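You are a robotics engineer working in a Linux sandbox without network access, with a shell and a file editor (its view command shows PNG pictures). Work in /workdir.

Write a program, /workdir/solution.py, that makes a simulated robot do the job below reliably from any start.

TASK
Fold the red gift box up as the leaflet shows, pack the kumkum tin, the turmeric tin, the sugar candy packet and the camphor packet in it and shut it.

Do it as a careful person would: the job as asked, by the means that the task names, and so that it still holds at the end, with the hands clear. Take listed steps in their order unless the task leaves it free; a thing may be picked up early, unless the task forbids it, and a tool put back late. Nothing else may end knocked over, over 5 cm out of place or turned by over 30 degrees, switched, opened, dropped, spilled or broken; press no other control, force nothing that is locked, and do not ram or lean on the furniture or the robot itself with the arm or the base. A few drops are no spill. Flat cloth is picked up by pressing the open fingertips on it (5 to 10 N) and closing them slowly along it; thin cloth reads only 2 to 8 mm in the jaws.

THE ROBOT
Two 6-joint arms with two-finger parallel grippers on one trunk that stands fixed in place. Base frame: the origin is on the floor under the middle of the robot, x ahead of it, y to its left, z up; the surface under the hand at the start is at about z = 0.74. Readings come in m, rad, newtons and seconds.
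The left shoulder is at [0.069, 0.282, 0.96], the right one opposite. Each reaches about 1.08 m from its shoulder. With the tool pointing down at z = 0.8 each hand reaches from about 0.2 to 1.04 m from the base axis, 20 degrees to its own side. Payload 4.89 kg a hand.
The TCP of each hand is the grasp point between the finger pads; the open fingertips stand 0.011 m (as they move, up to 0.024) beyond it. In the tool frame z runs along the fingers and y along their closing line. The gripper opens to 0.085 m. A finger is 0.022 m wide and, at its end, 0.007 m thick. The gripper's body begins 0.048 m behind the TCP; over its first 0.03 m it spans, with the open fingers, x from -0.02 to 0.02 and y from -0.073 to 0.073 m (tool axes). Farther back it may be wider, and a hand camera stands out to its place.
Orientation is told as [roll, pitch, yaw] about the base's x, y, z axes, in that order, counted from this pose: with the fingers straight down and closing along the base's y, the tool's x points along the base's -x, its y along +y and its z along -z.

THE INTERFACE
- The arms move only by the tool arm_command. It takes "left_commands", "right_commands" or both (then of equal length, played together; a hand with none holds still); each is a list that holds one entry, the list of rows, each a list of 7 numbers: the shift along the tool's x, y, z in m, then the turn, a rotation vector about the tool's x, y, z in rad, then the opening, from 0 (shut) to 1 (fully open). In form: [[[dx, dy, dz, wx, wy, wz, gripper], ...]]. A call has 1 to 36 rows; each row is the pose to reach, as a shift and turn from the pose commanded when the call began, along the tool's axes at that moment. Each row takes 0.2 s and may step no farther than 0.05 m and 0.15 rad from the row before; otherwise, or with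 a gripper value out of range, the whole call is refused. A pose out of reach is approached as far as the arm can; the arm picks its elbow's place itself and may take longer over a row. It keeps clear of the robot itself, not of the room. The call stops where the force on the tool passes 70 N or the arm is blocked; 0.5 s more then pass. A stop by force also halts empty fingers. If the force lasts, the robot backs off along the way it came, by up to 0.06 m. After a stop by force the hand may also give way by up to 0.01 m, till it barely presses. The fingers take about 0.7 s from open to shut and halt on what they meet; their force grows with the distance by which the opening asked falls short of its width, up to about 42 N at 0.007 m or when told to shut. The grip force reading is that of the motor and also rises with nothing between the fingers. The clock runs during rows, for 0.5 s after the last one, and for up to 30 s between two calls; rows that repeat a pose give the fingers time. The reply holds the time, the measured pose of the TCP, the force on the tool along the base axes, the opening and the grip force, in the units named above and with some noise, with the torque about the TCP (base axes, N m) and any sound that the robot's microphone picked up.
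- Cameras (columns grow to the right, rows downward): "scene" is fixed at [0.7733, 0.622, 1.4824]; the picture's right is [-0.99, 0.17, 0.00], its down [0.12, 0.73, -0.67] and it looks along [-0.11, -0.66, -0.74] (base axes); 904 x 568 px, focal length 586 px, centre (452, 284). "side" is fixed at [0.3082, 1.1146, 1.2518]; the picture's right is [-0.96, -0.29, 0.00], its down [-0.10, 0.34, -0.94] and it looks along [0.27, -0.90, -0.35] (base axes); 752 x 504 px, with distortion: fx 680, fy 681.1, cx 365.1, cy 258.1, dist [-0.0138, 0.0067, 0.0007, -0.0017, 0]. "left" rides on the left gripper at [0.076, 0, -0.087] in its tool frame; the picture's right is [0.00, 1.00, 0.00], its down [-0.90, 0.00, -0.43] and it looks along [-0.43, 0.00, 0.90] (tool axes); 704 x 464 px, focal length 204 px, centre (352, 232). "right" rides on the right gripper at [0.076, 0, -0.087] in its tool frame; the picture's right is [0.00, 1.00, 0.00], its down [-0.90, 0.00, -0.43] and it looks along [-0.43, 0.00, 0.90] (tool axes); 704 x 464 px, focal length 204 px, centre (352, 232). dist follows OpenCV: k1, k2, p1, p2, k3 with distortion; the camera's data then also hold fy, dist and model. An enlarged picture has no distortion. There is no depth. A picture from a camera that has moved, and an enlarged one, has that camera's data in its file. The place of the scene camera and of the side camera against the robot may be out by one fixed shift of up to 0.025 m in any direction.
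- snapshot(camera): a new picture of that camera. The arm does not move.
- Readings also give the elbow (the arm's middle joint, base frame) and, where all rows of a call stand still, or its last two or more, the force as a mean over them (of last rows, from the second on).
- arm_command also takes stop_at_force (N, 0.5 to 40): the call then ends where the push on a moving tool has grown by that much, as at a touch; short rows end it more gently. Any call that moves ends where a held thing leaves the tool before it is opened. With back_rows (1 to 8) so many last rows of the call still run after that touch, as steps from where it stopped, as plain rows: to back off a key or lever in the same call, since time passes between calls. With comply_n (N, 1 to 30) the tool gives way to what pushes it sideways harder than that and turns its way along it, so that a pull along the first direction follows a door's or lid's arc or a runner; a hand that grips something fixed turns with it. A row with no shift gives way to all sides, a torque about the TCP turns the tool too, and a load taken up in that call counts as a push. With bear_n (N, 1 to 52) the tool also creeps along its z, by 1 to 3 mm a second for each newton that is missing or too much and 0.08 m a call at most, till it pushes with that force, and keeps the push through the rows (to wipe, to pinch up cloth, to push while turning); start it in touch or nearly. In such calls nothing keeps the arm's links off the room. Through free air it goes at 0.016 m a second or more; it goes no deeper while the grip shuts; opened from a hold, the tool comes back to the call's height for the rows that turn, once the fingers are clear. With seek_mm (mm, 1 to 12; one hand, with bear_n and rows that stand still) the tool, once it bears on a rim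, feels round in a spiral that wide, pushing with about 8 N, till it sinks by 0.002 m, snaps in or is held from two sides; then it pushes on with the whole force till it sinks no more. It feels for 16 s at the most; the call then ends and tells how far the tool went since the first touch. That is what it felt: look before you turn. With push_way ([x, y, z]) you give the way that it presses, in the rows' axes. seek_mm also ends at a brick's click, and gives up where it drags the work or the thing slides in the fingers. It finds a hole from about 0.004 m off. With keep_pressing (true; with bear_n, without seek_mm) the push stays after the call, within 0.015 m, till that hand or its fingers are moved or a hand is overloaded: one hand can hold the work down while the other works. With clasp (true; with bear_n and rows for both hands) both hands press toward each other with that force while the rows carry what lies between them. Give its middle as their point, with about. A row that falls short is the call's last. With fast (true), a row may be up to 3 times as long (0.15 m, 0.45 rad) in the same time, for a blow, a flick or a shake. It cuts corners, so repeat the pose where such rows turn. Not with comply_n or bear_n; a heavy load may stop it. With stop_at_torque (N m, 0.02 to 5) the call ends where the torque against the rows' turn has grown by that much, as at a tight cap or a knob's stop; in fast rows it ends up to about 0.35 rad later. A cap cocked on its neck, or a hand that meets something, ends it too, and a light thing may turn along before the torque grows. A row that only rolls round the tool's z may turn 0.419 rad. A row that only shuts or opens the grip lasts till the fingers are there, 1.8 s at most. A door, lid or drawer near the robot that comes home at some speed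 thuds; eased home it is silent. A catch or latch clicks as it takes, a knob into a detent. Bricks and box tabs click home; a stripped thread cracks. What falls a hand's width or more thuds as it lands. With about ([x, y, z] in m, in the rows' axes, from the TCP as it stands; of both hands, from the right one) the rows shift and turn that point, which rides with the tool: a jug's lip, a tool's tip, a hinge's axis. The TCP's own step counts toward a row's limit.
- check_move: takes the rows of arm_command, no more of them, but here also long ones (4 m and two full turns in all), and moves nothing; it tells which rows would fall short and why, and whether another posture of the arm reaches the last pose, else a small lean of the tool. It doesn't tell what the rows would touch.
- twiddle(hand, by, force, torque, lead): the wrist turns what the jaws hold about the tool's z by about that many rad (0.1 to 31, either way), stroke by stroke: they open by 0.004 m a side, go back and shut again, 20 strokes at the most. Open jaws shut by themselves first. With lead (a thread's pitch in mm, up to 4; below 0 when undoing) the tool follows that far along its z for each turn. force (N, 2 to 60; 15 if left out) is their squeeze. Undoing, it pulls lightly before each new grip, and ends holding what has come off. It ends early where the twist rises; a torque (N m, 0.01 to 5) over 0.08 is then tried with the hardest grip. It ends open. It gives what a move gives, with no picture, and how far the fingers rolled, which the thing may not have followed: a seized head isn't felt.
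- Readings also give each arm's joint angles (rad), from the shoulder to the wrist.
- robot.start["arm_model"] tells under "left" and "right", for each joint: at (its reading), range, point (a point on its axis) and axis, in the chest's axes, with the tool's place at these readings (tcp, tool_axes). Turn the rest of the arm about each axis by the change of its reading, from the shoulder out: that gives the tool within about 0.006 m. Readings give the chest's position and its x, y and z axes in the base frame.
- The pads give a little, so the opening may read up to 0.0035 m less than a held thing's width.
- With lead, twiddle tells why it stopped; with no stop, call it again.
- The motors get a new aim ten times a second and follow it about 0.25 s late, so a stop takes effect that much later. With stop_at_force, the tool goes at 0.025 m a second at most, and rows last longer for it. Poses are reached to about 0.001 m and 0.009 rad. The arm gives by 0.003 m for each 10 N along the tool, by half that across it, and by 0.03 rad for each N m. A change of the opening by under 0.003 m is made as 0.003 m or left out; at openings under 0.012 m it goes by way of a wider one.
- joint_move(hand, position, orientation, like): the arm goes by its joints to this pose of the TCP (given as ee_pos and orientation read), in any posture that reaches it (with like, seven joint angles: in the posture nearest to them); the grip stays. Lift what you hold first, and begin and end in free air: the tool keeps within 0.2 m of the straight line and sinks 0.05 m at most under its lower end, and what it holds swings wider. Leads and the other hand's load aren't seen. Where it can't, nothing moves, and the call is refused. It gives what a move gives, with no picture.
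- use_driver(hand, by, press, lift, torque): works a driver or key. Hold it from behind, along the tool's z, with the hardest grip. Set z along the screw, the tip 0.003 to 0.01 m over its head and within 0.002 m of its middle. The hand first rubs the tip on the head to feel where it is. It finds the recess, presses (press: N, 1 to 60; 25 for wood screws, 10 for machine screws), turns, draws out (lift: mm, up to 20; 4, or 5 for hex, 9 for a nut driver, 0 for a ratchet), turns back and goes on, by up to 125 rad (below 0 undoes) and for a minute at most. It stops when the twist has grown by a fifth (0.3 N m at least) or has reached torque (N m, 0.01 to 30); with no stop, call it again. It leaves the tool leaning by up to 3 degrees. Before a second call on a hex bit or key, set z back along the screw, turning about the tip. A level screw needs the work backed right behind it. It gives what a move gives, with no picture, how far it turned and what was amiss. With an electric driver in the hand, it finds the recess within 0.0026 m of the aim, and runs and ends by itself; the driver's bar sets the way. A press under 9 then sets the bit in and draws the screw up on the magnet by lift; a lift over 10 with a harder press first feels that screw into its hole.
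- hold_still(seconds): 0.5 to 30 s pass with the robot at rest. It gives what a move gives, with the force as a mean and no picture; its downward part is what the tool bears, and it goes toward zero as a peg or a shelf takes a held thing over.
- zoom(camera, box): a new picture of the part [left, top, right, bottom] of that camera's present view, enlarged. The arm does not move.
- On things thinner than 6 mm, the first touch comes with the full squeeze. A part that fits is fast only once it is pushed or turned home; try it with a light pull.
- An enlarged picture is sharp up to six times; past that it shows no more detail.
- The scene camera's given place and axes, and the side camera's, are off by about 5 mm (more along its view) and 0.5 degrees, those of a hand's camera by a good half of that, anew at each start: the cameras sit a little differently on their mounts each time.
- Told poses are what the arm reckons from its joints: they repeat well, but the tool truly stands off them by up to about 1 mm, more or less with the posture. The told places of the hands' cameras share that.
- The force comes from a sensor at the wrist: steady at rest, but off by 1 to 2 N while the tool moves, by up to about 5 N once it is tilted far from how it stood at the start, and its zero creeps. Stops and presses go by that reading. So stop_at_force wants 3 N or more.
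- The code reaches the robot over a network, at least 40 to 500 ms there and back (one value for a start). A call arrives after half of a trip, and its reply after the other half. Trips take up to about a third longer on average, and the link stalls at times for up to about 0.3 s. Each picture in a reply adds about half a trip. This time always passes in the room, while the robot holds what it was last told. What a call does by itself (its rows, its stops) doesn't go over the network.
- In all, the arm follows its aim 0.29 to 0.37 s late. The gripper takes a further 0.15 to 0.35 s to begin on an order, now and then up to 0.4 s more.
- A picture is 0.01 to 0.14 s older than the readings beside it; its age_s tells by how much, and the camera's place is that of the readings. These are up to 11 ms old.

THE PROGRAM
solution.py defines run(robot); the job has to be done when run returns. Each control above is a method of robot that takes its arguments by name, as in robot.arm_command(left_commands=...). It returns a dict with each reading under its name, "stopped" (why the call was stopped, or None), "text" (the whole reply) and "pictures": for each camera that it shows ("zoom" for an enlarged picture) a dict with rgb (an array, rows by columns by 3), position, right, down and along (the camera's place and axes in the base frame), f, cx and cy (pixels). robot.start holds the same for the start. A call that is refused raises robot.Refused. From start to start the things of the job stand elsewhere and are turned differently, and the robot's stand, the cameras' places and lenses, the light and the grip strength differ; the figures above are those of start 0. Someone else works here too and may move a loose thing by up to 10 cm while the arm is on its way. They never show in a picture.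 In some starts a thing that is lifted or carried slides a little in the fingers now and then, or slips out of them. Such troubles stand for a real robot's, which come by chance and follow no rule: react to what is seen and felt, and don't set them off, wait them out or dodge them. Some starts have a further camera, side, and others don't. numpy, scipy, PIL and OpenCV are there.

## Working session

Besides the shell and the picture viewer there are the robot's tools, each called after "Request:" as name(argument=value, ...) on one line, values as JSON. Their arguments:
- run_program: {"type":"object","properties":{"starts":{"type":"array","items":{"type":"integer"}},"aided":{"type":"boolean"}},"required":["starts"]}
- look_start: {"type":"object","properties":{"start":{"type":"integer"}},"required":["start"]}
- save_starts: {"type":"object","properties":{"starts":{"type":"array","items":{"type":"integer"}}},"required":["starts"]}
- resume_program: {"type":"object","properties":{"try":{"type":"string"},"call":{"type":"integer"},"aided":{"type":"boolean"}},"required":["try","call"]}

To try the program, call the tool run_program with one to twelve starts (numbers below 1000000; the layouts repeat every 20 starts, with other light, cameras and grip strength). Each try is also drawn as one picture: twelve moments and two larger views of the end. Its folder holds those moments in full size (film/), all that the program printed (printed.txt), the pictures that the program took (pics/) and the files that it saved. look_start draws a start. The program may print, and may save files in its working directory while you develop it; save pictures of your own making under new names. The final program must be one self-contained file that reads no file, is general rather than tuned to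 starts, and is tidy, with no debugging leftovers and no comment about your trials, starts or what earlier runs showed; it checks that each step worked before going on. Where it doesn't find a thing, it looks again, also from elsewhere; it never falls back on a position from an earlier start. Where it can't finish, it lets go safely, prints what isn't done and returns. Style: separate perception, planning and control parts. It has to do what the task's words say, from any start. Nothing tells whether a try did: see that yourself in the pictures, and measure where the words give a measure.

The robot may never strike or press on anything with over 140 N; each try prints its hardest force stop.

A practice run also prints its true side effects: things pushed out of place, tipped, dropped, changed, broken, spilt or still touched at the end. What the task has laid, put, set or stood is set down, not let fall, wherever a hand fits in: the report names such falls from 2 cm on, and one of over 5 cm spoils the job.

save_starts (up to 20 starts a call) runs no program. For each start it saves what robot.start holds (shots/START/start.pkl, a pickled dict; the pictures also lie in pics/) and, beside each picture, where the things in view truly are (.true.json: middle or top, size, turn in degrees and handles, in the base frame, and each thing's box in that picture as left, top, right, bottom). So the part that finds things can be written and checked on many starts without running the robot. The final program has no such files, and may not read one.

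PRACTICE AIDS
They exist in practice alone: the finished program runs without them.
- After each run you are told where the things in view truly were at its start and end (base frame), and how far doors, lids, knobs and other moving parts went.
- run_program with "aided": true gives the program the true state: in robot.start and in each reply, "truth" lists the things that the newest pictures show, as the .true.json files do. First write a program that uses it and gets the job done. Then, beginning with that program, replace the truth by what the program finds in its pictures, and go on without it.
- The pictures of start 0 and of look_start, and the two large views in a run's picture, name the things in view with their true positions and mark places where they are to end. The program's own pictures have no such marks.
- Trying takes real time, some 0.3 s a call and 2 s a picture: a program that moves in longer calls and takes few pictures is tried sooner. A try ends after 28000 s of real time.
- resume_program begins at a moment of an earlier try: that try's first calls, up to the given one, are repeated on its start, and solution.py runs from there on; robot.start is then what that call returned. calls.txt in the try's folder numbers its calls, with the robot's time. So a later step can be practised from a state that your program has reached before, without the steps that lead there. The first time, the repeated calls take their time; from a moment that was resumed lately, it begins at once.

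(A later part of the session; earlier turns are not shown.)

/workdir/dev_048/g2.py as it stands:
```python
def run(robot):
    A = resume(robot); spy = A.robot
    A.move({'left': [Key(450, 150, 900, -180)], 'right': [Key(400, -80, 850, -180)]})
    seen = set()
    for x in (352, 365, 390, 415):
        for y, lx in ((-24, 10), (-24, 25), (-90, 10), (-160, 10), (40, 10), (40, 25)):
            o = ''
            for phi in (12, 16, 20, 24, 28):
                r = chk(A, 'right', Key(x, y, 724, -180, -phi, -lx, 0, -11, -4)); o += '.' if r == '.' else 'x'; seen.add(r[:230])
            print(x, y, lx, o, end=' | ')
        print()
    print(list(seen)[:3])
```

```bash
cd /workdir; cat dev/see.py
```

```text
# ---------------------------------------------------------------- the things

CARD = 3.0
HALF_X, HALF_Y, WALL = 93.3, 56.3, 55.3
LID, FLAP, SIDE = 109.4, 49.0, 115.2


def both_halves(*corners):
    return [*corners, *[(-x, y) for x, y in reversed(corners)]]


def blank_panels():
    """name: (parent, a point on the crease, its axis, outline), as they lie in the flat blank."""
    panels = {
        "floor": (None, (0, 0), (1, 0), both_halves((93.3, -56.3), (93.3, 56.3))),
        "front": ("floor", (0, -56.3), (-1, 0), both_halves((9, -111.3), (90, -111.3), (90, -56.3))),
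        "back": ("floor", (0, 56.3), (1, 0), both_halves((90, 56.3), (90, 111.6))),
        "lid": ("back", (0, 111.6), (1, 0), both_halves((82, 111.6), (82, 221))),
        "flap": ("lid", (0, 221), (1, 0), both_halves((77.5, 221), (77.5, 250), (72, 264), (57, 270))),
    }
    ear = [(90, 58.8), (138, 58.8), (138, 94.3), (117, 107.8), (90, 109.8)]
    wing = [(82, 114), (92, 117), (102, 124), (115, 140), (128, 162), (128, 198), (82, 214)]
    for side, s in (("right", 1), ("left", -1)):
        for name, parent, outline in (
                ("front ear", "front", [(x, -y) for x, y in ear]), ("back ear", "back", ear), ("wing", "lid", wing),
                ("outer", "floor", [(93.3, -57), (148.3, -57), (148.3, 57), (93.3, 57)]),
                ("top", f"{side} outer", [(148.3, -53.5), (155.2, -53.5), (155.2, 53.5), (148.3, 53.5)]),
                ("inner", f"{side} top", [(155.2, -53.5), (208.5, -51), (208.5, 51), (155.2, 53.5)])):
            panels[f"{side} {name}"] = (parent, (s * outline[0][0], 0), (0, -s), [(s * x, y) for x, y in outline])
    return panels


PANELS = blank_panels()
STOPPED = ("lid", "left outer", "right outer")      # creases that can't pass a right angle


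def box_faces(state, eye=None):
    """The panels' outlines in the base frame; state holds x, y, yaw and the creases' angles.
    With eye, each is the face of the card that is seen from there."""
    poses, faces = {None: (spin(0, 0, state["yaw"]), np.array([state["x"], state["y"], TABLE + CARD / 2]))}, {}
    for name, (parent, point, axis, outline) in PANELS.items():
        axes, origin = poses[parent]
        fold, point = spin(*(state.get(name, 0.0) * np.array([*axis, 0]))), np.array([*point, 0])
        axes, origin = poses[name] = axes @ fold, origin + axes @ (point - fold @ point)
        faces[name] = np.array(outline) @ axes[:, :2].T + origin
        if eye is not None:
            faces[name] += axes[:, 2] * np.sign((eye - origin) @ axes[:, 2]) * CARD / 2
    return faces


class Table(NamedTuple):
    """The x of the table's near edge, and the y of its right end, where it stands against a wall."""
    edge: float
    end: float


class Item(NamedTuple):
    name: str
    colour: str
    length: float
    width: float
    height: float

    @property
    def round(self):
        return self.length == self.width

    def faces(self, state, eye=None):
        rim = np.array([(cos(a), sin(a)) for a in range(0, 360, 15)] if self.round else
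                       [(1, 1), (-1, 1), (-1, -1), (1, -1)]) * [self.length / 2, self.width / 2]
        rim = rim @ turn2(state["yaw"]).T + [state["x"], state["y"]]
        foot, top = (np.c_[rim, np.full(len(rim), TABLE + state.get("z", 0.0) + z)] for z in (0, self.height))
        faces = {i: np.array([foot[i - 1], foot[i], top[i], top[i - 1]]) for i in range(len(rim))}
        return {"top": top, **faces}

    def top(self, state, eye=None):
        return {"top": self.faces(state)["top"]}

    def footprint(self, state):
        rim = self.faces(state)["top"][:, :2]
        return np.linspace(rim, np.roll(rim, 1, 0), 9).reshape(-1, 2)


SUGAR = Item("sugar candy packet", "white", 75, 48, 24)
CAMPHOR = Item("camphor packet", "green", 52, 38, 22)
KUMKUM = Item("kumkum tin", "crimson", 43, 43, 24)
TURMERIC = Item("turmeric tin", "yellow", 43, 43, 24)
ITEMS = (SUGAR, CAMPHOR, KUMKUM, TURMERIC)


# ---------------------------------------------------------------- perception

MOUNT = ("right", "down", "along", "pitch", "pan", "roll")
GRID = 3.0
GRID_X, GRID_Y = np.arange(120, 1200, GRID), np.arange(-690, 750, GRID)


class View:
    """A picture of a hand's camera, sorted into colours."""

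    def __init__(self, hand, picture):
        self.hand = hand
        self.place = 1000 * np.array(picture["position"])
        self.axes = np.array([picture["right"], picture["down"], picture["along"]])
        self.f, self.centre = picture["f"], np.array([picture["cx"], picture["cy"]]) - 0.5
        r, g, b = cv2.split(cv2.GaussianBlur(picture["rgb"].astype(np.float32), (0, 0), 0.7))
        self.shape = r.shape
        warm = (r - b > 0.25 * r) & (g - b > 0.25 * (r - b)) & (g - b < 0.5 * (r - b))
        light = np.median(r[warm]) if warm.any() else 130.0
        pale, hue = (b - 0.62 * r) / (r + 10), (g - b) / (np.abs(r - b) + 8)
        brown = np.median(hue[warm]) if warm.any() else 0.32
        self.colours = {name: np.clip(5 * score, -1, 1) for name, score in {
            "red": (0.67 * r - 2 * g + b - 3) / (r + 10),
            "crimson": np.minimum(2.4 * (0.62 * brown - hue), 2 * (r - 1.2 * g - 3) / (r + 10)),
            "yellow": np.minimum(g - 0.55 * r - 0.45 * b - 2, r - 0.95 * g) * 2 / (r + 10),
            "green": (g - 0.98 * r - 2) / (g + 10),
            "white": np.minimum(pale, (b - 0.7 * light) / light),
            "wood": np.minimum.reduce([-pale + 0.12, (2 * g - b - 0.67 * r) / (r + 10),
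                                       (0.55 * r + 0.45 * b - g) * 2 / (r + 10)]),
        }.items()}
        self.colours["crimson"] = cv2.morphologyEx(self.colours["crimson"], cv2.MORPH_CLOSE,
                                                   cv2.getStructuringElement(cv2.MORPH_ELLIPSE, (9, 9)))
        self.colours.update(gold=np.clip(hue, 0, 0.6), blue=b)
        dark = (np.maximum(r, g) < 0.62 * light) & (np.abs(r - g) < 0.16 * r + 2) & (b > 0.55 * r)
        dark = cv2.morphologyEx(dark.astype(np.uint8), cv2.MORPH_OPEN, np.ones((7, 7)))
        self.hidden = cv2.dilate(dark, np.ones((9, 9))).astype(np.float32)

    def project(self, points, state):
        """Pixels of base points; state holds how the camera sits off its told place."""
        mount = [state.get((self.hand, part), 0.0) for part in MOUNT]
        seen = ((points - self.place) @ self.axes.T - mount[:3]) @ spin(*mount[3:])
        return self.centre + self.f * seen[..., :2] / np.maximum(seen[..., 2:], 1.0)

    def sample(self, image, pixels, outside):
        return cv2.remap(image, pixels.astype(np.float32), None, cv2.INTER_LINEAR, borderValue=outside)

    def silhouette(self, faces, state):
        mask = np.zeros(self.shape, np.float32)
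        for face in faces.values():
            cv2.fillPoly(mask, [np.int32(np.clip(self.project(face, state), -3e4, 3e4) * 16)], 1, shift=4)
        return mask

    def behind(self, faces, state):
        """This view without what the faces cover."""
        view = copy.copy(self)
        view.hidden = np.maximum(self.hidden, cv2.dilate(self.silhouette(faces, state), np.ones((5, 5))))
        return view

    def whitened(self, faces, state):
        """This view with white taken to be as bright as the faces are."""
        view, blue = copy.copy(self), self.colours["blue"]
        bright = blue[self.silhouette(faces, state) > 0]
        if len(bright):
            view.colours = {"white": np.clip(5 * (blue / np.float32(np.percentile(bright, 60) + 1) - 0.72), -1, 1)}
        return view


def top_view(views, mounts, colour, height, xs=GRID_X, ys=GRID_Y):
    """How much each grid cell at that height has the colour: 1 to -1, and 0 where it isn't seen."""
    cells = np.stack(np.broadcast_arrays(xs[:, None], ys, TABLE + height), -1)
    total, count = 0, 0
    for view in views:
        pixels = view.project(cells, mounts)
        seen = 1 - view.sample(view.hidden, pixels, 1)
        total, count = total + seen * view.sample(view.colours[colour], pixels, 0), count + seen
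    return total / np.maximum(count, 1)


def search(chart, faces, turns, margin):
    """The place and turn at which the faces best cover the chart's colour, with none around them."""
    best = (-2.0, None)
    for yaw in turns:
        outlines = [face[:, 1::-1] / GRID for face in faces({"x": 0, "y": 0, "yaw": yaw}).values()]
        half = int(max(np.abs(outline).max() for outline in outlines) + margin / GRID + 2)
        inside = np.zeros((2 * half + 1,) * 2, np.uint8)
        for outline in outlines:
            cv2.fillPoly(inside, [np.int32((outline + half) * 16)], 1, shift=4)
        around = (cv2.distanceTransform(1 - inside, cv2.DIST_L2, 3) <= margin / GRID) & (inside == 0)
        match = cv2.filter2D(chart, -1, np.float32(inside / inside.sum() - around / around.sum()) / 2,
                             borderType=cv2.BORDER_CONSTANT)
        i, j = np.unravel_index(match.argmax(), match.shape)
        if match[i, j] > best[0]:
            best = (float(match[i, j]), {"x": GRID_X[i], "y": GRID_Y[j], "yaw": float(yaw)})
    return best


def sweep(views, faces, colour, guess, choices):
    """Tries the values that choices lists for each entry in turn, and keeps those that cover most of the colour.
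    What the views don't tell stays as guessed."""
    evidence = [view.colours[colour] * (1 - view.hidden) for view in views]

    def cover(state):
        return sum(cv2.mean(seen * view.silhouette(faces(state, view.place), state))[0]
                   for view, seen in zip(views, evidence))

    state = dict(guess)
    for name, values in choices:
        scores = np.array([cover({**state, name: value}) for value in values])
        state[name] = float(values[np.argmax(scores / (abs(scores.max()) + 1e-9) - 4e-5 * np.abs(values - guess[name]))])
    return state


def find_ring(views, mounts, near, height, reach):
    """How clear the gold ring on the kumkum tin's lid is, and its place, within reach of a place."""
    steps = np.arange(-reach - 22.0, reach + 23.0)
    gold = top_view(views, mounts, "gold", height, near["x"] + steps, near["y"] + steps)
    i, j = np.mgrid[-22:23, -22:23]
    radius, sector = np.hypot(i, j), (np.arctan2(i, j) * 3 / math.pi + 6).astype(int) % 6
    ring, field = np.exp(-((radius - 18.3) / 1.2) ** 2), (radius > 11) & (radius < 15.5)

    def mean(weights):
        return cv2.filter2D(gold, -1, np.float32(weights / weights.sum()))[22:-22, 22:-22]

    contrast = np.sort([mean(ring * (sector == k)) - mean(field * (sector == k)) for k in range(6)], 0)
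    match = contrast[1:4].mean(0) - np.maximum(mean(field) - 0.28, 0)
    i, j = np.unravel_index(match.argmax(), match.shape)
    return float(match[i, j]), {"x": near["x"] + i - reach, "y": near["y"] + j - reach, "yaw": 0.0}


class Outline:
    """Points on the border of a model as one view shows it, and where the colour really ends there."""

    def __init__(self, view, faces, state, colour, span):
        self.view, self.faces = view, faces
        shapes = faces(state, view.place)
        mask = view.silhouette(shapes, state)
        self.unit = max(1.0, 0.8 * view.f / np.linalg.norm(np.vstack(list(shapes.values())).mean(0) - view.place))
        first, second, share, names, offset = [], [], [], [], 0
        for name, shape in shapes.items():
            pixels = view.project(shape, state)
            for i in range(len(shape)):
                n = int(np.clip(np.linalg.norm(pixels[i] - pixels[i - 1]) / 3, 1, 40))
                first += [offset + i] * n
                second += [offset + (i - 1) % len(shape)] * n
                share += list((np.arange(n) + 0.5) / n)
                names += [name] * n
            offset += len(shape)
        self.first, self.second, self.share = np.array(first), np.array(second), np.array(share)[:, None]
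        corners = view.project(np.vstack(list(shapes.values())), state)
        normal = (corners[self.first] - corners[self.second])[:, ::-1] * [1, -1]
        normal /= np.linalg.norm(normal, axis=1, keepdims=True) + 1e-9
        pixels = self.pixels(state)

        def across(image, steps, outside=0):
            return view.sample(image, pixels[:, None] + normal[:, None] * np.array(steps)[:, None], outside)

        normal *= np.sign(across(mask, [-2.0]) - across(mask, [2.0]))
        steps = np.arange(-span * self.unit, span * self.unit + 0.1, 0.5)
        border = (across(mask, [1.5, 2.5, 4.0]).max(1) < 0.5) & (across(mask, [-1.5, -3.0]).min(1) > 0.5)
        keep = border & (across(view.hidden, steps, 1).max(1) < 0.5)
        profile = across(view.colours[colour], steps)
        last = np.cumsum(profile, 1).argmax(1).clip(0, len(steps) - 2)
        before, after = (profile[np.arange(len(last)), last + i] for i in (0, 1))
        self.found = ((before > 0) & (after <= 0))[keep]
        edge = steps[last] + 0.5 * before / np.maximum(before - after, 1e-6)
        self.edge, self.normal = (pixels + normal * edge[:, None])[keep], normal[keep]
        self.first, self.second, self.share = self.first[keep], self.second[keep], self.share[keep]
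        self.names = np.array(names, object)[keep]

    def pixels(self, state):
        corners = np.vstack(list(self.faces(state, self.view.place).values()))
        return self.view.project(corners[self.first] * self.share + corners[self.second] * (1 - self.share), state)

    def misses(self, state):
        miss = ((self.pixels(state) - self.edge) * self.normal).sum(1) / self.unit + state.get("blur", 0.0)
        return np.where(self.found, miss, 99.0)


def fit(views, faces, colour, guess, spread, spans=(14, 9, 5, 4)):
    """Adjusts the entries of guess that spread names till the model's border lies on the colour's.
    Returns the state, and for each face whether its border points were met."""
    spread = {**spread, "blur": 0.5}
    names, scale = list(spread), np.array(list(spread.values()), float)
    start = np.array([guess.get(name, 0.0) for name in names])
    values = start.copy()

    def state(values):
        return {**guess, **dict(zip(names, values))}

    def misses(values):
        return np.concatenate([outline.misses(state(values)) for outline in outlines])

    for span in spans:
        outlines = [Outline(view, faces, state(values), colour, span) for view in views]
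        miss, origin = misses(values), values
        slope = np.array([(misses(values + 0.02 * step) - miss) / 0.02 for step in np.diag(scale)]).T
        for _ in range(6):
            weight = 0.3 / (1 + ((miss + slope @ ((values - origin) / scale)) / (span / 5)) ** 2)
            values = origin - scale * np.linalg.solve((slope.T * weight) @ slope + np.eye(len(scale)),
                                                      (slope.T * weight) @ miss + (origin - start) / scale)
    result = state(values)
    del result["blur"]
    return result, Support(np.concatenate([outline.names for outline in outlines]), np.abs(misses(values)) < 1.5)


class Support(NamedTuple):
    names: np.ndarray
    met: np.ndarray

    def share(self, *faces):
        """The part of the faces' visible border (of all, if none is named) that the picture bears out."""
        met = self.met[[name in faces for name in self.names]] if faces and len(self.met) else self.met
        return met.sum() / max(len(met), 8)


class Eyes:
    """Finds the things with the two hand cameras."""

    def __init__(self, robot):
        self.robot = robot
        self.mounts = {}

    def view(self, hand):
        return View(hand, self.robot.snapshot(camera=hand)["pictures"][hand])

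    def closer(self, view, near, radius):
        """An enlarged picture of a place, from a camera that still stands as in view."""
        around = np.array([near["x"], near["y"], TABLE + 15]) + radius * np.vstack([view.axes[:2], -view.axes[:2]])
        pixels = np.clip(view.project(around, self.mounts), 0, view.shape[::-1]).astype(int)
        if np.ptp(pixels, axis=0).min() < 16:
            return view
        picture = self.robot.zoom(camera=view.hand, box=[*pixels.min(0).tolist(), *pixels.max(0).tolist()])
        return View(view.hand, picture["pictures"]["zoom"])

    def find_blank(self, views):
        """The flat blank, or None. Its outline also tells how the cameras sit on the hands."""
        score, guess = search(top_view(views, self.mounts, "red", CARD), box_faces, range(0, 360, 5), 20)
        mounts = {(hand, part): size for hand in HANDS for part, size in zip(MOUNT, (2.5, 2.5, 2.5, 0.3, 0.3, 0.3))}
        state, support = fit(views, box_faces, "red", guess, {"x": 20, "y": 20, "yaw": 5, **mounts})
        if score < 0.5 or support.share() < 0.65:
            return None
        self.mounts = {name: state[name] for name in mounts}
        return self._own(state)

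    def table(self, views, box):
        """Where the wood of the table ends; or None."""
        views = [view.behind(box_faces(box), self.mounts) for view in views]
        wood = top_view(views, self.mounts, "wood", 0)
        near = wood[GRID_X < box["x"] + 30][:, np.abs(GRID_Y) < 480]
        step = np.where(near[4:] * near[:-4] != 0, near[4:] - near[:-4], 0).sum(1)
        i = 3 + step[3:-4].argmax()
        edge = float(np.average(GRID_X[i - 1:i + 6], weights=step[i - 3:i + 4].clip(1e-6)))
        rows = np.abs(GRID_X - edge - 200) < 180
        blue = top_view(views, self.mounts, "blue", 0)[rows]
        across = (wood[rows] - 0.8 * (blue > 1.8 * np.median(blue[blue > 0])))[:, GRID_Y < -450].sum(0)
        return Table(edge, float(GRID_Y[np.cumsum(across).argmin()])) if step[i] > 100 else None

    def box(self, views, last, creases=()):
        """The box near where it was last, with the named creases measured anew; or None."""
        state = {**self.mounts, **last}
        place = [(name, last[name] + np.arange(-half, half + 1, step))
                 for name, half, step in (("x", 120, 8), ("y", 120, 8), ("yaw", 45, 5))]
        angles = [(name, np.minimum(last.get(name, 0.0) + np.arange(-135, 91, 7.5), 90 if name in STOPPED else 180))
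                  for name in creases]
        for choices in (angles, 2 * place + angles + place):
            guess = sweep(views, box_faces, "red", {**dict.fromkeys(creases, 0.0), **state}, choices)
            spread = {"x": 6, "y": 6, "yaw": 2, **dict.fromkeys(creases, 4),
                      **{name: 2 for name in ("front", "back", "lid") if last.get(name) and name not in creases}}
            if last.get("back") and "lid" not in spread:
                spread["lid"] = 3
            found, support = fit(views, box_faces, "red", guess, spread, spans=(8, 5, 4, 3))
            self.share = support.share()
            if support.share() > 0.55:
                return self._own(found)
        return None

    def item(self, item, views, near, reach=20):
        """The item, measured near a place; or None."""
        if item is KUMKUM:
            score, state = find_ring(views, self.mounts, near, near.get("z", 0.0) + item.height, reach)
            self.share = score
            return {**near, **state} if score > 0.1 else None
        guess, faces = {**self.mounts, **near}, item.faces
        if item.colour == "white":
            # White card in the shade looks like anything else, so only the top is used.
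            views, faces = [view.whitened(item.top(near), guess) for view in views], item.top
        state, support = fit(views, faces, item.colour, guess, {"x": 8, "y": 8, "yaw": 8}, spans=(9, 5, 4, 3))
        self.share = support.share()
        return self._own(state) if support.share() > 0.45 else None

    def find_item(self, item, views, box, table):
        """The item anywhere on the table beside the box; or None."""
        views = [view.behind(box_faces(box), self.mounts) for view in views]
        colour = top_view(views, self.mounts, item.colour, 0.8 * item.height)
        wood = top_view(views, self.mounts, "wood", 0)
        chart = np.float32(np.where(colour > -0.6, colour + 0.6, -np.clip(wood + 0.3, -0.5, 1)) * (colour != 0))
        chart[(np.abs(GRID_X[:, None] - table.edge - 300) > 300) | (GRID_Y < table.end)] = 0
        for _ in range(4):
            score, guess = search(chart, item.faces, [0] if item.round else range(0, 180, 15), 18)
            if score < 0.55:
                return None
            state = guess if item is KUMKUM else self.item(item, views, guess)
            if state:
                return state
            chart[np.hypot(GRID_X[:, None] - guess["x"], GRID_Y - guess["y"]) < 50] = 0
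        return None

    def packed(self, item, views, box):
        """The item on the floor of the open box; or None."""
        faces = box_faces(box)
        views = [view.behind({name: faces[name] for name in ("front", f"{view.hand} outer", f"{view.hand} top")},
                             self.mounts) for view in views]
        if item is KUMKUM:
            return self.item(item, views, {"x": box["x"], "y": box["y"], "z": CARD}, 70)
        chart = top_view(views, self.mounts, item.colour, CARD + 0.8 * item.height)
        chart[np.hypot(GRID_X[:, None] - box["x"], GRID_Y - box["y"]) > 100] = 0
        score, guess = search(chart, item.faces, [0] if item.round else range(0, 180, 10), 10)
        return self.item(item, views, {**guess, "z": CARD}) if score > 0.3 else None

    @staticmethod
    def _own(state):
        return {name: float(value) for name, value in state.items() if isinstance(name, str)}
```

```bash
cd /workdir; cat dev/run.py dev/dbg.py; cat tmp/gk.py tmp/g2.py
```

```text
import pickle, base64, traceback, time
SH = {'front': 'f', 'back': 'b', 'lid': 'lid', 'flap': 'tuck'}
for _s in ('left', 'right'):
    for _k, _v in {'front ear': 'fe', 'back ear': 'be', 'outer': 'o', 'top': 't', 'inner': 'i', 'wing': 'w'}.items(): SH[f'{_s} {_k}'] = _s[0] + _v
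LOG = open('log.txt', 'a')
def log(*a): print(*a, file=LOG, flush=True)
def run(robot):
    spy = Spy(robot); spy.n = RESUME.get('n', 0); J = Job(spy); A = J.arms; E = J.eyes; saves = {}; first = 0
    if 'job' in RESUME:
        first, keys, J.box, items, table, hold, E.mounts = pickle.loads(base64.b64decode(RESUME['job']))
        J.table = Table(*table) if isinstance(table, tuple) else Table(table, -610); A.key = {h: Key(*k) for h, k in keys.items()}; J.items = dict(zip(ITEMS, items)); J.holding = hold and (hold[0], Key(*hold[1]))
    aided = 'truth' in robot.start
    def berr(b):
        if not b or not aided: return str(b and (round(b['x']), round(b['y']), round(b['yaw'])))
        t = spy.box(); return f"err {t.local([b['x'], b['y']])} {wrap(b['yaw'] - t.yaw):.1f}"
    def wrapm(o, name, show):
        f = getattr(o, name)
        def g(*a, **k):
            r = f(*a, **k); log(f'  [{spy.n}] {name}', show(r, *a, **k)); return r
        setattr(o, name, g)
    def ierr(r, it):
        if not r or not aided: return f'{it.name[:3]} {r and np.array([r["x"], r["y"], r["yaw"]])}'
        t = spy.truth[it.name]; return f"{it.name[:3]} err {place_of(r) - np.array(t['centre'][:2]) * 1000} {0 if it.round else wrap(r['yaw'] - t['yaw'], 180):.0f}"
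    records = []; depth = [0]; init = View.__init__
    def init2(v, hand, pic): init(v, hand, pic); v.tag = (hand, float(pic['f']), float(pic['cx']), [float(c) for c in pic['position']], int(pic['rgb'][::16, ::16].sum()))
    View.__init__ = init2
    def tbox(r):
        t = spy.box(); return {**r, 'x': t.x, 'y': t.y, 'yaw': t.yaw}
    def titem(it):
        t = spy.truth[it.name]; return {'x': t['centre'][0] * 1000, 'y': t['centre'][1] * 1000, 'yaw': t['yaw'], **({'z': CARD} if math.dist(t['centre'][:2], np.array(spy.box()[:2]) / 1000) < .1 else {})}
    def eye(name, show, fix=None):
        f = getattr(E, name)
        def g(*a):
            if depth[0]: return f(*a)
            rec = dict(m=name, n=spy.n, mounts=dict(E.mounts), truth=copy.deepcopy(spy.truth), ang=dict(spy.ang),
                       a=[('item', x.name) if isinstance(x, Item) else ('views', [v.tag for v in x]) if isinstance(x, list) and x and isinstance(x[0], View) else ('packed', {k.name: dict(v) for k, v in x.items()}) if isinstance(x, dict) and any(isinstance(k, Item) for k in x) else ('table', tuple(x)) if isinstance(x, Table) else ('raw', copy.deepcopy(x)) for x in a])
            records.append(rec); pickle.dump(records, open('records.pkl', 'wb'))
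            depth[0] = 1; E.share = 0; t0 = time.process_time()
            try: r = f(*a)
            finally: depth[0] = 0
            log(f'  [{spy.n}] {name} {E.share:.2f}', show(r, *a), f'({time.process_time() - t0:.1f}s)')
            r2 = fix(r, *a) if fix and aided and RESUME.get('cheat') else None
            if r2: log('  CHEAT'); print('CHEAT', spy.n, name); return r2
            return r
        setattr(E, name, g)
    def fixbox(r, v, l, c=(), *_):
        t = spy.box()
        if not r or math.dist(place_of(r), t[:2]) > 4.5 or any(abs(r[n] - spy.ang.get(SH[n], 0)) > 14 for n in c):
            return {**tbox(l), **{n: spy.ang.get(SH[n], 0) for n in (*c, *[n for n in ('front', 'back', 'lid') if n in l])}}
    def fixitem(r, it, *a):
        t = titem(it)
        if (not r or math.dist(place_of(r), place_of(t)) > 5) and (t.get('z') or math.dist(place_of(a[-1]), place_of(t)) < 15) and not spy.truth[it.name]['tilt']: return t
    eye('box', lambda r, v, l, c=(), *_: f"{''.join(x.hand[0] for x in v)} {berr(r)} " + ' '.join(f"{SH[n]}={r[n]:.0f}({spy.ang.get(SH[n], 0):.0f})" for n in dict.fromkeys((*c, 'front', 'back', 'lid')) if r and n in r), fixbox)
    eye('find_blank', lambda r, v: berr(r)); eye('table', lambda r, *a: f'{r and np.array(r)}')
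    eye('item', lambda r, it, *a: ierr(r, it), lambda r, it, v, near, *a: fixitem(r, it, near)); eye('find_item', lambda r, it, *a: ierr(r, it)); eye('packed', lambda r, it, *a: ierr(r, it), lambda r, it, v, b, *a: fixitem(r, it, b))
    def moved(hands):
        o = ''
        for h in hands:
            m = A.measured(h); F = A.force(h); b = J.frame() if J.box else Frame(0, 0, 0)
            o += f' {h[0]}:{np.r_[b.local(m[:2]), m.z - TABLE]} e{math.dist(m[:3], A.key[h][:3]):.1f} F{np.r_[F[:2] @ turn2(b.yaw), F[2]]} w{A.width(h):.1f}/{A.reply[h + "_gripper_force"]:.0f}'
        ch = {k: v for k, v in spy.ang.items() if abs(v - spy.shown.get(k, 0)) > .9}; spy.shown.update(ch)
        if aided:
            for n in ('red gift box', *[i.name for i in ITEMS]):
                t = spy.truth.get(n); bb = t and (*[round(1000 * c) for c in t['centre']], round(t['yaw']), t.get('tilt'))
                if bb != spy.shown.get(n): o += f' {n[:3]}{bb}'.replace(', ', ','); spy.shown[n] = bb
        return f'{A.reply["time_s"]:.0f}s' + o + ' ' + ' '.join(f'{k}={v:.0f}' for k, v in ch.items())
    wrapm(A, 'move', lambda r, p, **k: moved(p) + (f' STOP {r[:50]}' if r else '')); wrapm(A, 'wait', lambda r, s: moved(J.free_hands()))
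    steps = J.steps()
    for i, step in list(enumerate(steps))[first:RESUME.get('last', 99)]:
        name = step.name
        saves[spy.n] = base64.b64encode(pickle.dumps((i, {h: tuple(k) for h, k in A.key.items()}, J.box, [J.items.get(it) for it in ITEMS], J.table and tuple(J.table), J.holding and (J.holding[0], tuple(J.holding[1])), E.mounts))).decode()
        json.dump(saves, open('saves.json', 'w')); log(f'== {i} {name} (call {spy.n})')
        def action(step=step):
            try: step.action()
            except Exception as e: log('SETBACK', e if isinstance(e, Setback) else traceback.format_exc()); raise
        try:
            if J.attempt(step._replace(action=action)): print('FAILED', i, name); return
        except Exception:
            print(traceback.format_exc()[-700:]); return
    print('DONE', {k: v for k, v in spy.ang.items() if abs(v - 90) > 2.5}, [(n[:3], [round(c) for c in spy.box().local(np.array(t['centre'][:2]) * 1000)], round(t['centre'][2] * 1000 - 740), t['tilt']) for n in [i.name for i in ITEMS] if aided for t in [spy.truth[n]]])

np.set_printoptions(precision=1, suppress=True, linewidth=170)
SHORT = {'front wall': 'f', 'back wall': 'b', 'lid': 'lid', 'tuck flap': 'tuck'}
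for _s in ('left', 'right'):
    for _k, _v in {'front ear': 'fe', 'back ear': 'be', 'outer wall': 'o', 'wall top': 't', 'inner wall': 'i', 'lid wing': 'w'}.items(): SHORT[f'{_s} {_k}'] = _s[0] + _v
class Spy:
    def __init__(s, robot):
        s.r = robot; s.start = robot.start; s.Refused = robot.Refused; s.n = 0; s.truth = {}; s.ang = {}; s.shown = {}; s.note(robot.start)
    def note(s, r):
        for t in r.get('truth') or []:
            n = t['name'].replace('red gift box ', ''); s.truth[n] = t
            if n in SHORT: s.ang[SHORT[n]] = t['now']
    def __getattr__(s, name):
        def call(**k):
            r = getattr(s.r, name)(**k); s.n += 1; s.note(r); open('texts.txt', 'a').write(f'--- {s.n} {name}\n' + r.get('text', '') + '\n')
            if r.get('stopped') and 'as much as was asked' not in r['stopped']: pass
            for l in r.get('text', '').split('\n'):
                if 'sound' in l.lower() or 'heard' in l.lower(): log('  SOUND', s.n, l[:120])
            return r
        return call
    def box(s):
        b = s.truth['red gift box']; return Frame(b['centre'][0] * 1000, b['centre'][1] * 1000, b['yaw'])
def say(A, tag, *hands):
    s = A.robot; b = s.box(); o = f'[{s.n}] {A.reply["time_s"]:.0f}s {tag}'
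    for h in hands:
        m = A.measured(h); F = A.force(h); e = np.linalg.norm(np.array(m[:3]) - A.key[h][:3])
        o += f' {h[0]}:{np.r_[b.local(m[:2]), m.z - TABLE]} e{e:.1f}/{np.degrees(Rotation.from_matrix(m.axes().T @ A.key[h].axes()).magnitude()):.1f} F{np.r_[F[:2] @ turn2(b.yaw), F[2]]} w{A.width(h):.0f}'
    ch = {k: v for k, v in s.ang.items() if abs(v - s.shown.get(k, 0)) > .9}; s.shown.update(ch)
    t = s.truth['red gift box']; bb = (t['centre'], t['yaw'], t['tilt'])
    if bb != s.shown.get('box'): o += f' box{bb}'; s.shown['box'] = bb
    print(o, ' '.join(f'{k}={v:.0f}' for k, v in ch.items()))
import json
class DevArms(Arms):
    log = {}
    def dump(s):
        s.log[s.robot.n] = {h: [float(v) for v in k] for h, k in s.key.items()}; json.dump(s.log, open('keys.json', 'w'))
    def _play(s, *a):
        r = super()._play(*a); s.dump(); return r
    def wait(s, t):
        super().wait(t); s.dump()
def resume(robot, **w):
    A = DevArms(Spy(robot)); A.robot.n = RESUME.get('n', 0)
    if 'keys' in RESUME:
        A.key = {h: Key(*k) for h, k in RESUME['keys'].items()}; return A
    for h in HANDS:
        A.key[h] = A.key[h].but(w=w.get(h + '_w', A.key[h].w if A.key[h].w > 3 else 0), cam=w.get(h, -180)); A.key[h] = A.measured(h)
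    return A
def shot(A, cam, P=None, half=120):
    """zoomed picture round a base-frame point"""
    pic = A.robot.start['pictures'].get(cam) if cam in ('scene', 'side') else None
    if pic is None: pic = A.robot.snapshot(camera=cam)['pictures'][cam]
    if P is None: return pic
    d = np.array(P) / 1000 - pic['position']; z = d @ pic['along']; u = pic['cx'] + pic['f'] * (d @ pic['right']) / z; v = pic['cy'] + pic['f'] * (d @ pic['down']) / z
    H, W = pic['rgb'].shape[:2]; r = half / 1000 * pic['f'] / z
    return A.robot.zoom(camera=cam, box=[int(max(0, u - r)), int(max(0, v - r * H / W)), int(min(W, u + r)), int(min(H, v + r * H / W))])
def chk(A, h, k):
    o, ax = A.key[h].tcp(), A.key[h].axes()
    t = A.robot.check_move(**{h + '_commands': [[[*(ax.T @ (k.tcp() - o) / 1000).tolist(), *Rotation.from_matrix(ax.T @ k.axes()).as_rotvec().tolist(), k.w / STROKE]]]})['text']
    return '.' if 'every row is in reach' in t else t
import sys; sys.path.insert(0,'/workdir/dev')
import geo
for f in ('core','see','plan'): exec(open(f'/workdir/dev/{f}.py').read())
def cloud(k,side=1,item=None,grip=11):
    k=Frame(0,0,0,side).key(k).moved(z=-TABLE); R=k.axes(); P=np.array(k[:3])-R@[k.ox,k.oy,0]; pts=geo.hand(P,R,k.w)
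    if item: pts=np.vstack([pts,np.array([(x,y,z) for x in np.linspace(-.5,.5,9)*item.width for y in np.linspace(-.5,.5,15)*item.length for z in (-grip,item.height-grip)])+P])
    return pts
def path(keys,PN,side=1,skip=('floor',),below=12,n=8,**kw):
    o={}
    for a,b in zip(keys,keys[1:] or keys):
        for t in np.linspace(0,1,n):
            for name,v in geo.clear(cloud(Key(*(np.array(a)*(1-t)+np.array(b)*t)),side,**kw),PN,below,skip).items():
                if name!='table': o[name]=min(o.get(name,99),v)
    return o
BOX=dict(f=90,b=90,rfe=90,lfe=90,rbe=90,lbe=90,ro=90,lo=90,rt=90,lt=90,ri=90,li=90)
from gk import *
PN=geo.panels(**BOX,rw=90,lw=90); SK=('floor','rfe','lfe','rbe','lbe','ro','lo')
for it,(x,y) in SLOTS.items():
  for side in (1,-1):
    g=17 if it.round else 11
    key=Key(x*side,y,g+CARD,-90,0,-LEAN,it.width); over=key.moved(z=OVER_WALL-CARD)
    print(it.name[:3],side,'in',path([key.but(x=230,y=-40).moved(z=32),over.but(x=160,y=-40),over.but(y=-40),over],PN,side,SK,item=it,grip=g),'down',path([over,key],PN,side,SK,item=it,grip=g),
      'out',path([key.but(w=it.width+4),key.but(w=it.width+4).moved(0,-19.6,85),PERCH],PN,side,SK))
for side,x0,x1 in ((1,-5,26),(-1,5,35)):
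    key=Key(x0,-2,15,-90,-9,-LEAN,0,0,-11.5); e=key.but(x=x1)
    print('push',path([PERCH,key.but(y=key.y-18,z=90),key.moved(y=-5,z=20),key,e,e.moved(-9,-18,80),PERCH],PN,side,SK))
for n,k in (('rim',HOLD_RIM),('wide',HOLD_RIM_WIDE),('mid',HOLD_MIDDLE)):
    print(n,path([PERCH,k.but(z=100),k],PN,1,SK+('rt','ri'),20))
P0=geo.panels(f=90,b=96,rfe=-35,lfe=-35,rbe=-30,lbe=-30)
k=Key(0,-HALF_Y,22,0,w=44); print('slide',path([PERCH,k.but(z=100),k],P0,1,('floor','f'),25))
print('floor',path([PERCH,HOLD_FLOOR.but(z=100),HOLD_FLOOR],P0,1,('floor',),25), 'mid0',path([HOLD_MIDDLE.but(y=0,z=100)],geo.panels(f=90,b=94),1))
```

```bash
cd /workdir; cat dev/geo.py; ls runs | tail -30; cat tmp/lg.sh; cat tmp/pk.py; df -h . | tail -1
```

```text
"""offline geometry: gripper point cloud, blank panels, distances, drawing (box frame, mm)"""
import sys; sys.path.insert(0,'/workdir/dev')
from lib import *
from scipy.spatial import cKDTree, ConvexHull
from functools import lru_cache
def prism(poly, hw, d):
    """poly in (y,s) ; extruded +-hw along x"""
    P=np.array(poly,float); pts=[]
    for a,b in zip(P,np.roll(P,-1,0)):
        n=max(1,int(np.ceil(np.linalg.norm(b-a)/d))); pts+=[a+(b-a)*i/n for i in range(n)]
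    pts=np.array(pts); xs=np.linspace(-hw,hw,int(2*hw/d)+2)
    out=[np.c_[np.full(len(pts),x),pts] for x in xs]
    lo,hi=P.min(0),P.max(0); G=np.array([(a,b) for a in np.arange(lo[0],hi[0],d) for b in np.arange(lo[1],hi[1],d)])
    G=G[[cv2.pointPolygonTest(P.astype(np.float32),tuple(map(float,g)),False)>0 for g in G]]
    if len(G): out+=[np.c_[np.full(len(G),x),G] for x in (-hw,hw)]
    return np.vstack(out)
def cyl(r,s0,s1,d):
    o=[(r*np.cos(a),r*np.sin(a),s) for a in np.arange(0,6.28,d/r) for s in np.arange(s0,s1+1,d)]
    o+=[(q*np.cos(a),q*np.sin(a),s0) for q in np.arange(d,r,d) for a in np.arange(0,6.28,d/q)]
    return np.array(o)
@lru_cache(None)
def parts(w):
    """list of point sets in tool axes, origin between the finger ends"""
    h=w/2; e=h-5.7; rise=math.sqrt(57.5**2-e*e); base=44.5+rise   # s of the spring link pivot
    py=13.2+e; th=math.atan2(44,37); dth=math.atan2(rise,e)-th
    dv=(30.6+31.5*math.cos(dth)+4.1*math.sin(dth), base+6-(31.5*math.sin(dth)-4.1*math.cos(dth)))
    L=[]
    for sg in (1,-1):
        m=np.array([1,sg,1])
        L.append(prism([(h,0),(h+7,0),(h+7,37.5),(h,37.5)],11,2)*m)
        L.append(prism([(h+3,7),(h+8,7),(h+30,48),(h+30,55),(h+22,57),(h+2,48)],13.5,3)*m)
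        L.append(prism([(h+30,48),(dv[0]+7,dv[1]-3),(dv[0]+5,dv[1]+7),(30,base+13),(8,base),(h+2,44)],19.5,5)*m)
    L.append(prism([(-20,base-13),(20,base-13),(37,base),(37,base+20),(-37,base+20),(-37,base)],30,6))
    L.append(cyl(38,base,base+110,8)); L.append(cyl(58,base+115,base+220,12))
    tl=tiplen(w/85.4)*1000
    c=prism([(-16,tl+72),(16,tl+72),(16,tl+106),(-16,tl+106)],17,6)+[84,0,0]; L.append(c)
    L.append(prism([(-6,tl+92),(6,tl+92),(6,tl+118),(-6,tl+118)],18,6)+[52,0,0])
    L.append(prism([(-16,base),(16,base),(16,base+36),(-16,base+36)],12,6)+[-48,0,0])
    return [p*[1,1,-1] for p in L]
def hand(P,R,w=0): return np.vstack(parts(round(w)))@R.T+P
def mirror(poly): return [(-x,y) for x,y in poly][::-1]
EAR=[(90,2.5),(138,2.5),(138,38),(117,51.5),(90,53.5)]
WING=[(82,114),(92,117),(102,124),(115,140),(128,162),(128,198),(82,214)]
def panels(**a):
    """a: angles in degrees: f b lid tuck, and l/r + fe be o t i w.  gives name -> (poly, R, t)"""
    g=lambda k:D(a.get(k,0)); out={}
    def child(par,piv,ax,ang):
        R,t=par; Q=rot(ax,ang); piv=np.array(piv,float); return R@Q, R@(piv-Q@piv)+t
    F=(np.eye(3),np.array([0,0,1.5])); rect=lambda x0,x1,y0,y1:[(x0,y0),(x1,y0),(x1,y1),(x0,y1)]
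    out['floor']=(rect(-93,93,-56.3,56.3),*F)
    f=child(F,(0,-56.3,0),(-1,0,0),g('f')); out['f']=(rect(-90,90,-111.3,-56.3),*f)
    b=child(F,(0,56.3,0),(1,0,0),g('b')); out['b']=(rect(-90,90,56.3,111.6),*b)
    l=child(b,(0,111.6,0),(1,0,0),g('lid')); out['lid']=(rect(-82,82,111.6,221),*l)
    out['tuck']=([(-77.5,221),(77.5,221),(77.5,250),(72,264),(57,270),(-57,270),(-72,264),(-77.5,250)],*child(l,(0,221,0),(1,0,0),g('tuck')))
    for s,n in ((1,'r'),(-1,'l')):
        M=(lambda p:p) if s>0 else mirror; ax=(0,-s,0)
        out[n+'fe']=(M([(x,-56.3-y) for x,y in EAR]),*child(f,(90*s,0,0),ax,g(n+'fe')))
        out[n+'be']=(M([(x,56.3+y) for x,y in EAR]),*child(b,(90*s,0,0),ax,g(n+'be')))
        out[n+'w']=(M(WING),*child(l,(82*s,0,0),ax,g(n+'w')))
        o=child(F,(93.3*s,0,0),ax,g(n+'o')); out[n+'o']=(M(rect(93.3,148.3,-57,57)),*o)
        t=child(o,(148.3*s,0,0),ax,g(n+'t')); out[n+'t']=(M(rect(148.3,155.2,-53.5,53.5)),*t)
        out[n+'i']=(M([(155.2,-53.5),(208.5,-51),(208.5,51),(155.2,53.5)]),*child(t,(155.2*s,0,0),ax,g(n+'i')))
    return out
def pdist(pts,panel):
    poly,R,t=panel; q=(pts-t)@R; P=np.array(poly,float)
    near=np.abs(q[:,2])<60
    if not near.any(): return 60.
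    q=q[near]; d=np.full(len(q),1e9); inside=np.zeros(len(q),bool)
    for a,b in zip(P,np.roll(P,-1,0)):
        u=np.clip((q[:,:2]-a)@(b-a)/((b-a)@(b-a)),0,1); d=np.minimum(d,np.linalg.norm(q[:,:2]-a-u[:,None]*(b-a),axis=1))
        if a[1]!=b[1]: inside^=((a[1]>q[:,1])!=(b[1]>q[:,1]))&(q[:,0]<a[0]+(q[:,1]-a[1])*(b[0]-a[0])/(b[1]-a[1]))
    d[inside]=0; z=np.abs(q[:,2])-1.5
    return float(np.where(inside,z,np.hypot(d,np.maximum(z,0))).min())
def clear(pts,PN,below=15,skip=()):
    o={k:round(pdist(pts,p),1) for k,p in PN.items() if k not in skip}; o['table']=round(float(pts[:,2].min()),1)
    return {k:v for k,v in o.items() if v<below}
def gap(a,b): return round(float(cKDTree(a).query(b)[0].min()),1)
def draw(scenes,path,views=((0,0),(90,0),(0,90)),sc=1.0,size=(520,360)):
    rows=[]
    for PN,hands,label in scenes:
        ims=[]
        for az,el in views:
            V=Rx(D(el-90))@Rz(D(-az)); im=np.full((size[1],size[0],3),255,np.uint8); it=[]
            pr=lambda p:np.c_[size[0]/2+sc*(p@V.T)[:,0],size[1]*(.5+.4*math.cos(D(el)))-sc*(p@V.T)[:,1]].astype(np.int32)
            for k,(poly,R,t) in PN.items():
                p=np.c_[poly,np.zeros(len(poly))]@R.T+t; it.append(((p@V.T)[:,2].mean(),pr(p),(90,90,230)))
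            for j,(P,R,w) in enumerate(hands):
                for q in parts(round(w)):
                    p=q@R.T+P; it.append(((p@V.T)[:,2].mean(),cv2.convexHull(pr(p)),((170,170,170),(230,190,150))[j%2]))
            for _,p,c in sorted(it,key=lambda e:e[0]):
                ov=im.copy(); cv2.fillPoly(ov,[p],c); im=cv2.addWeighted(ov,.6,im,.4,0); cv2.polylines(im,[p],True,(0,0,150) if c[2]==230 else (60,60,60),1,cv2.LINE_AA)
            cv2.putText(im,label,(4,14),0,.45,(0,0,0)); ims.append(im)
        rows.append(np.hstack(ims))
    cv2.imwrite(path,np.vstack(rows))
def tool(cam,lx=0,ly=0):
    """box-frame tool axes: camera toward azimuth cam (deg, 0=+x), body leaning by lx toward +x and ly toward +y"""
    R=Rz(D(cam)+np.pi)@R0; a=math.hypot(lx,ly)
    return lean([lx,ly,0],D(a))@R if a else R
if __name__=='__main__':
    PN=panels(f=85,b=85,rfe=90,rbe=90,lfe=80,lbe=80,ro=90,rt=80,ri=30)
    draw([(PN,[(np.array([-30,-10,3]),tool(-90,-15,-10),0),(np.array([80,-10,35]),tool(-90,25,-8),50)],'t')],'/workdir/tmp/g.png')
046_start4
047_start1
047_start12
047_start19
047_start2
047_start3
047_start4
047_start7
047_start9
048_start1
048_start12
048_start19
048_start4
048_start5
048_start6
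048_start8
048_start9
049_start12
050_start20
050_start22
050_start23
050_start30
050_start31
050_start32
050_start33
050_start34
050_start35
050_start36
050_start37
050_start38
#!/bin/bash
# tmp/lg.sh run from to  : log lines between step markers, without perch moves
sed -n "/== $2 /,/== $3 /p" runs/$1/log.txt | grep -vE ':\[ *-?(19[6-9]|20[0-3])\.[0-9]? +-4[2-8]\.' | sed -E 's/ (sug|cam|kum|tur)\([^)]*\)//g; s/ \([0-9.]+s\)//; s/  +/ /g' | cut -c1-${4:-150}
"""items in the box frame along a run: python3 tmp/pk.py run"""
import sys,pickle,numpy as np,math,glob
for d in sorted(glob.glob('runs/'+sys.argv[1])):
  print('##',d); last={}
  for r in pickle.load(open(d+'/records.pkl','rb')):
    T=r['truth']; b=T['red gift box']; a=math.radians(b['yaw']); R=np.array([[math.cos(a),-math.sin(a)],[math.sin(a),math.cos(a)]]); o=''
    for n in ('sugar candy packet','camphor packet','turmeric tin','kumkum tin'):
        if n not in T: continue
        t=T[n]; p=(np.array(t['centre'][:2])-b['centre'][:2])@R*1000
        if abs(p[0])<100 and abs(p[1])<70:
            v=(round(p[0]),round(p[1]),round(t['centre'][2]*1000-740))+(() if 'tin' in n else (round((t['yaw']-b['yaw'])%180-90),))
            if n not in last or max(abs(x-y) for x,y in zip(v,last[n]))>1: o+=f' {n[:3]}{v}'.replace(', ',','); last[n]=v
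    if o: print(f"[{r['n']}]{o}",end=' ')
  print()
/dev/vda        252G  3.1G   79G   4% /
```

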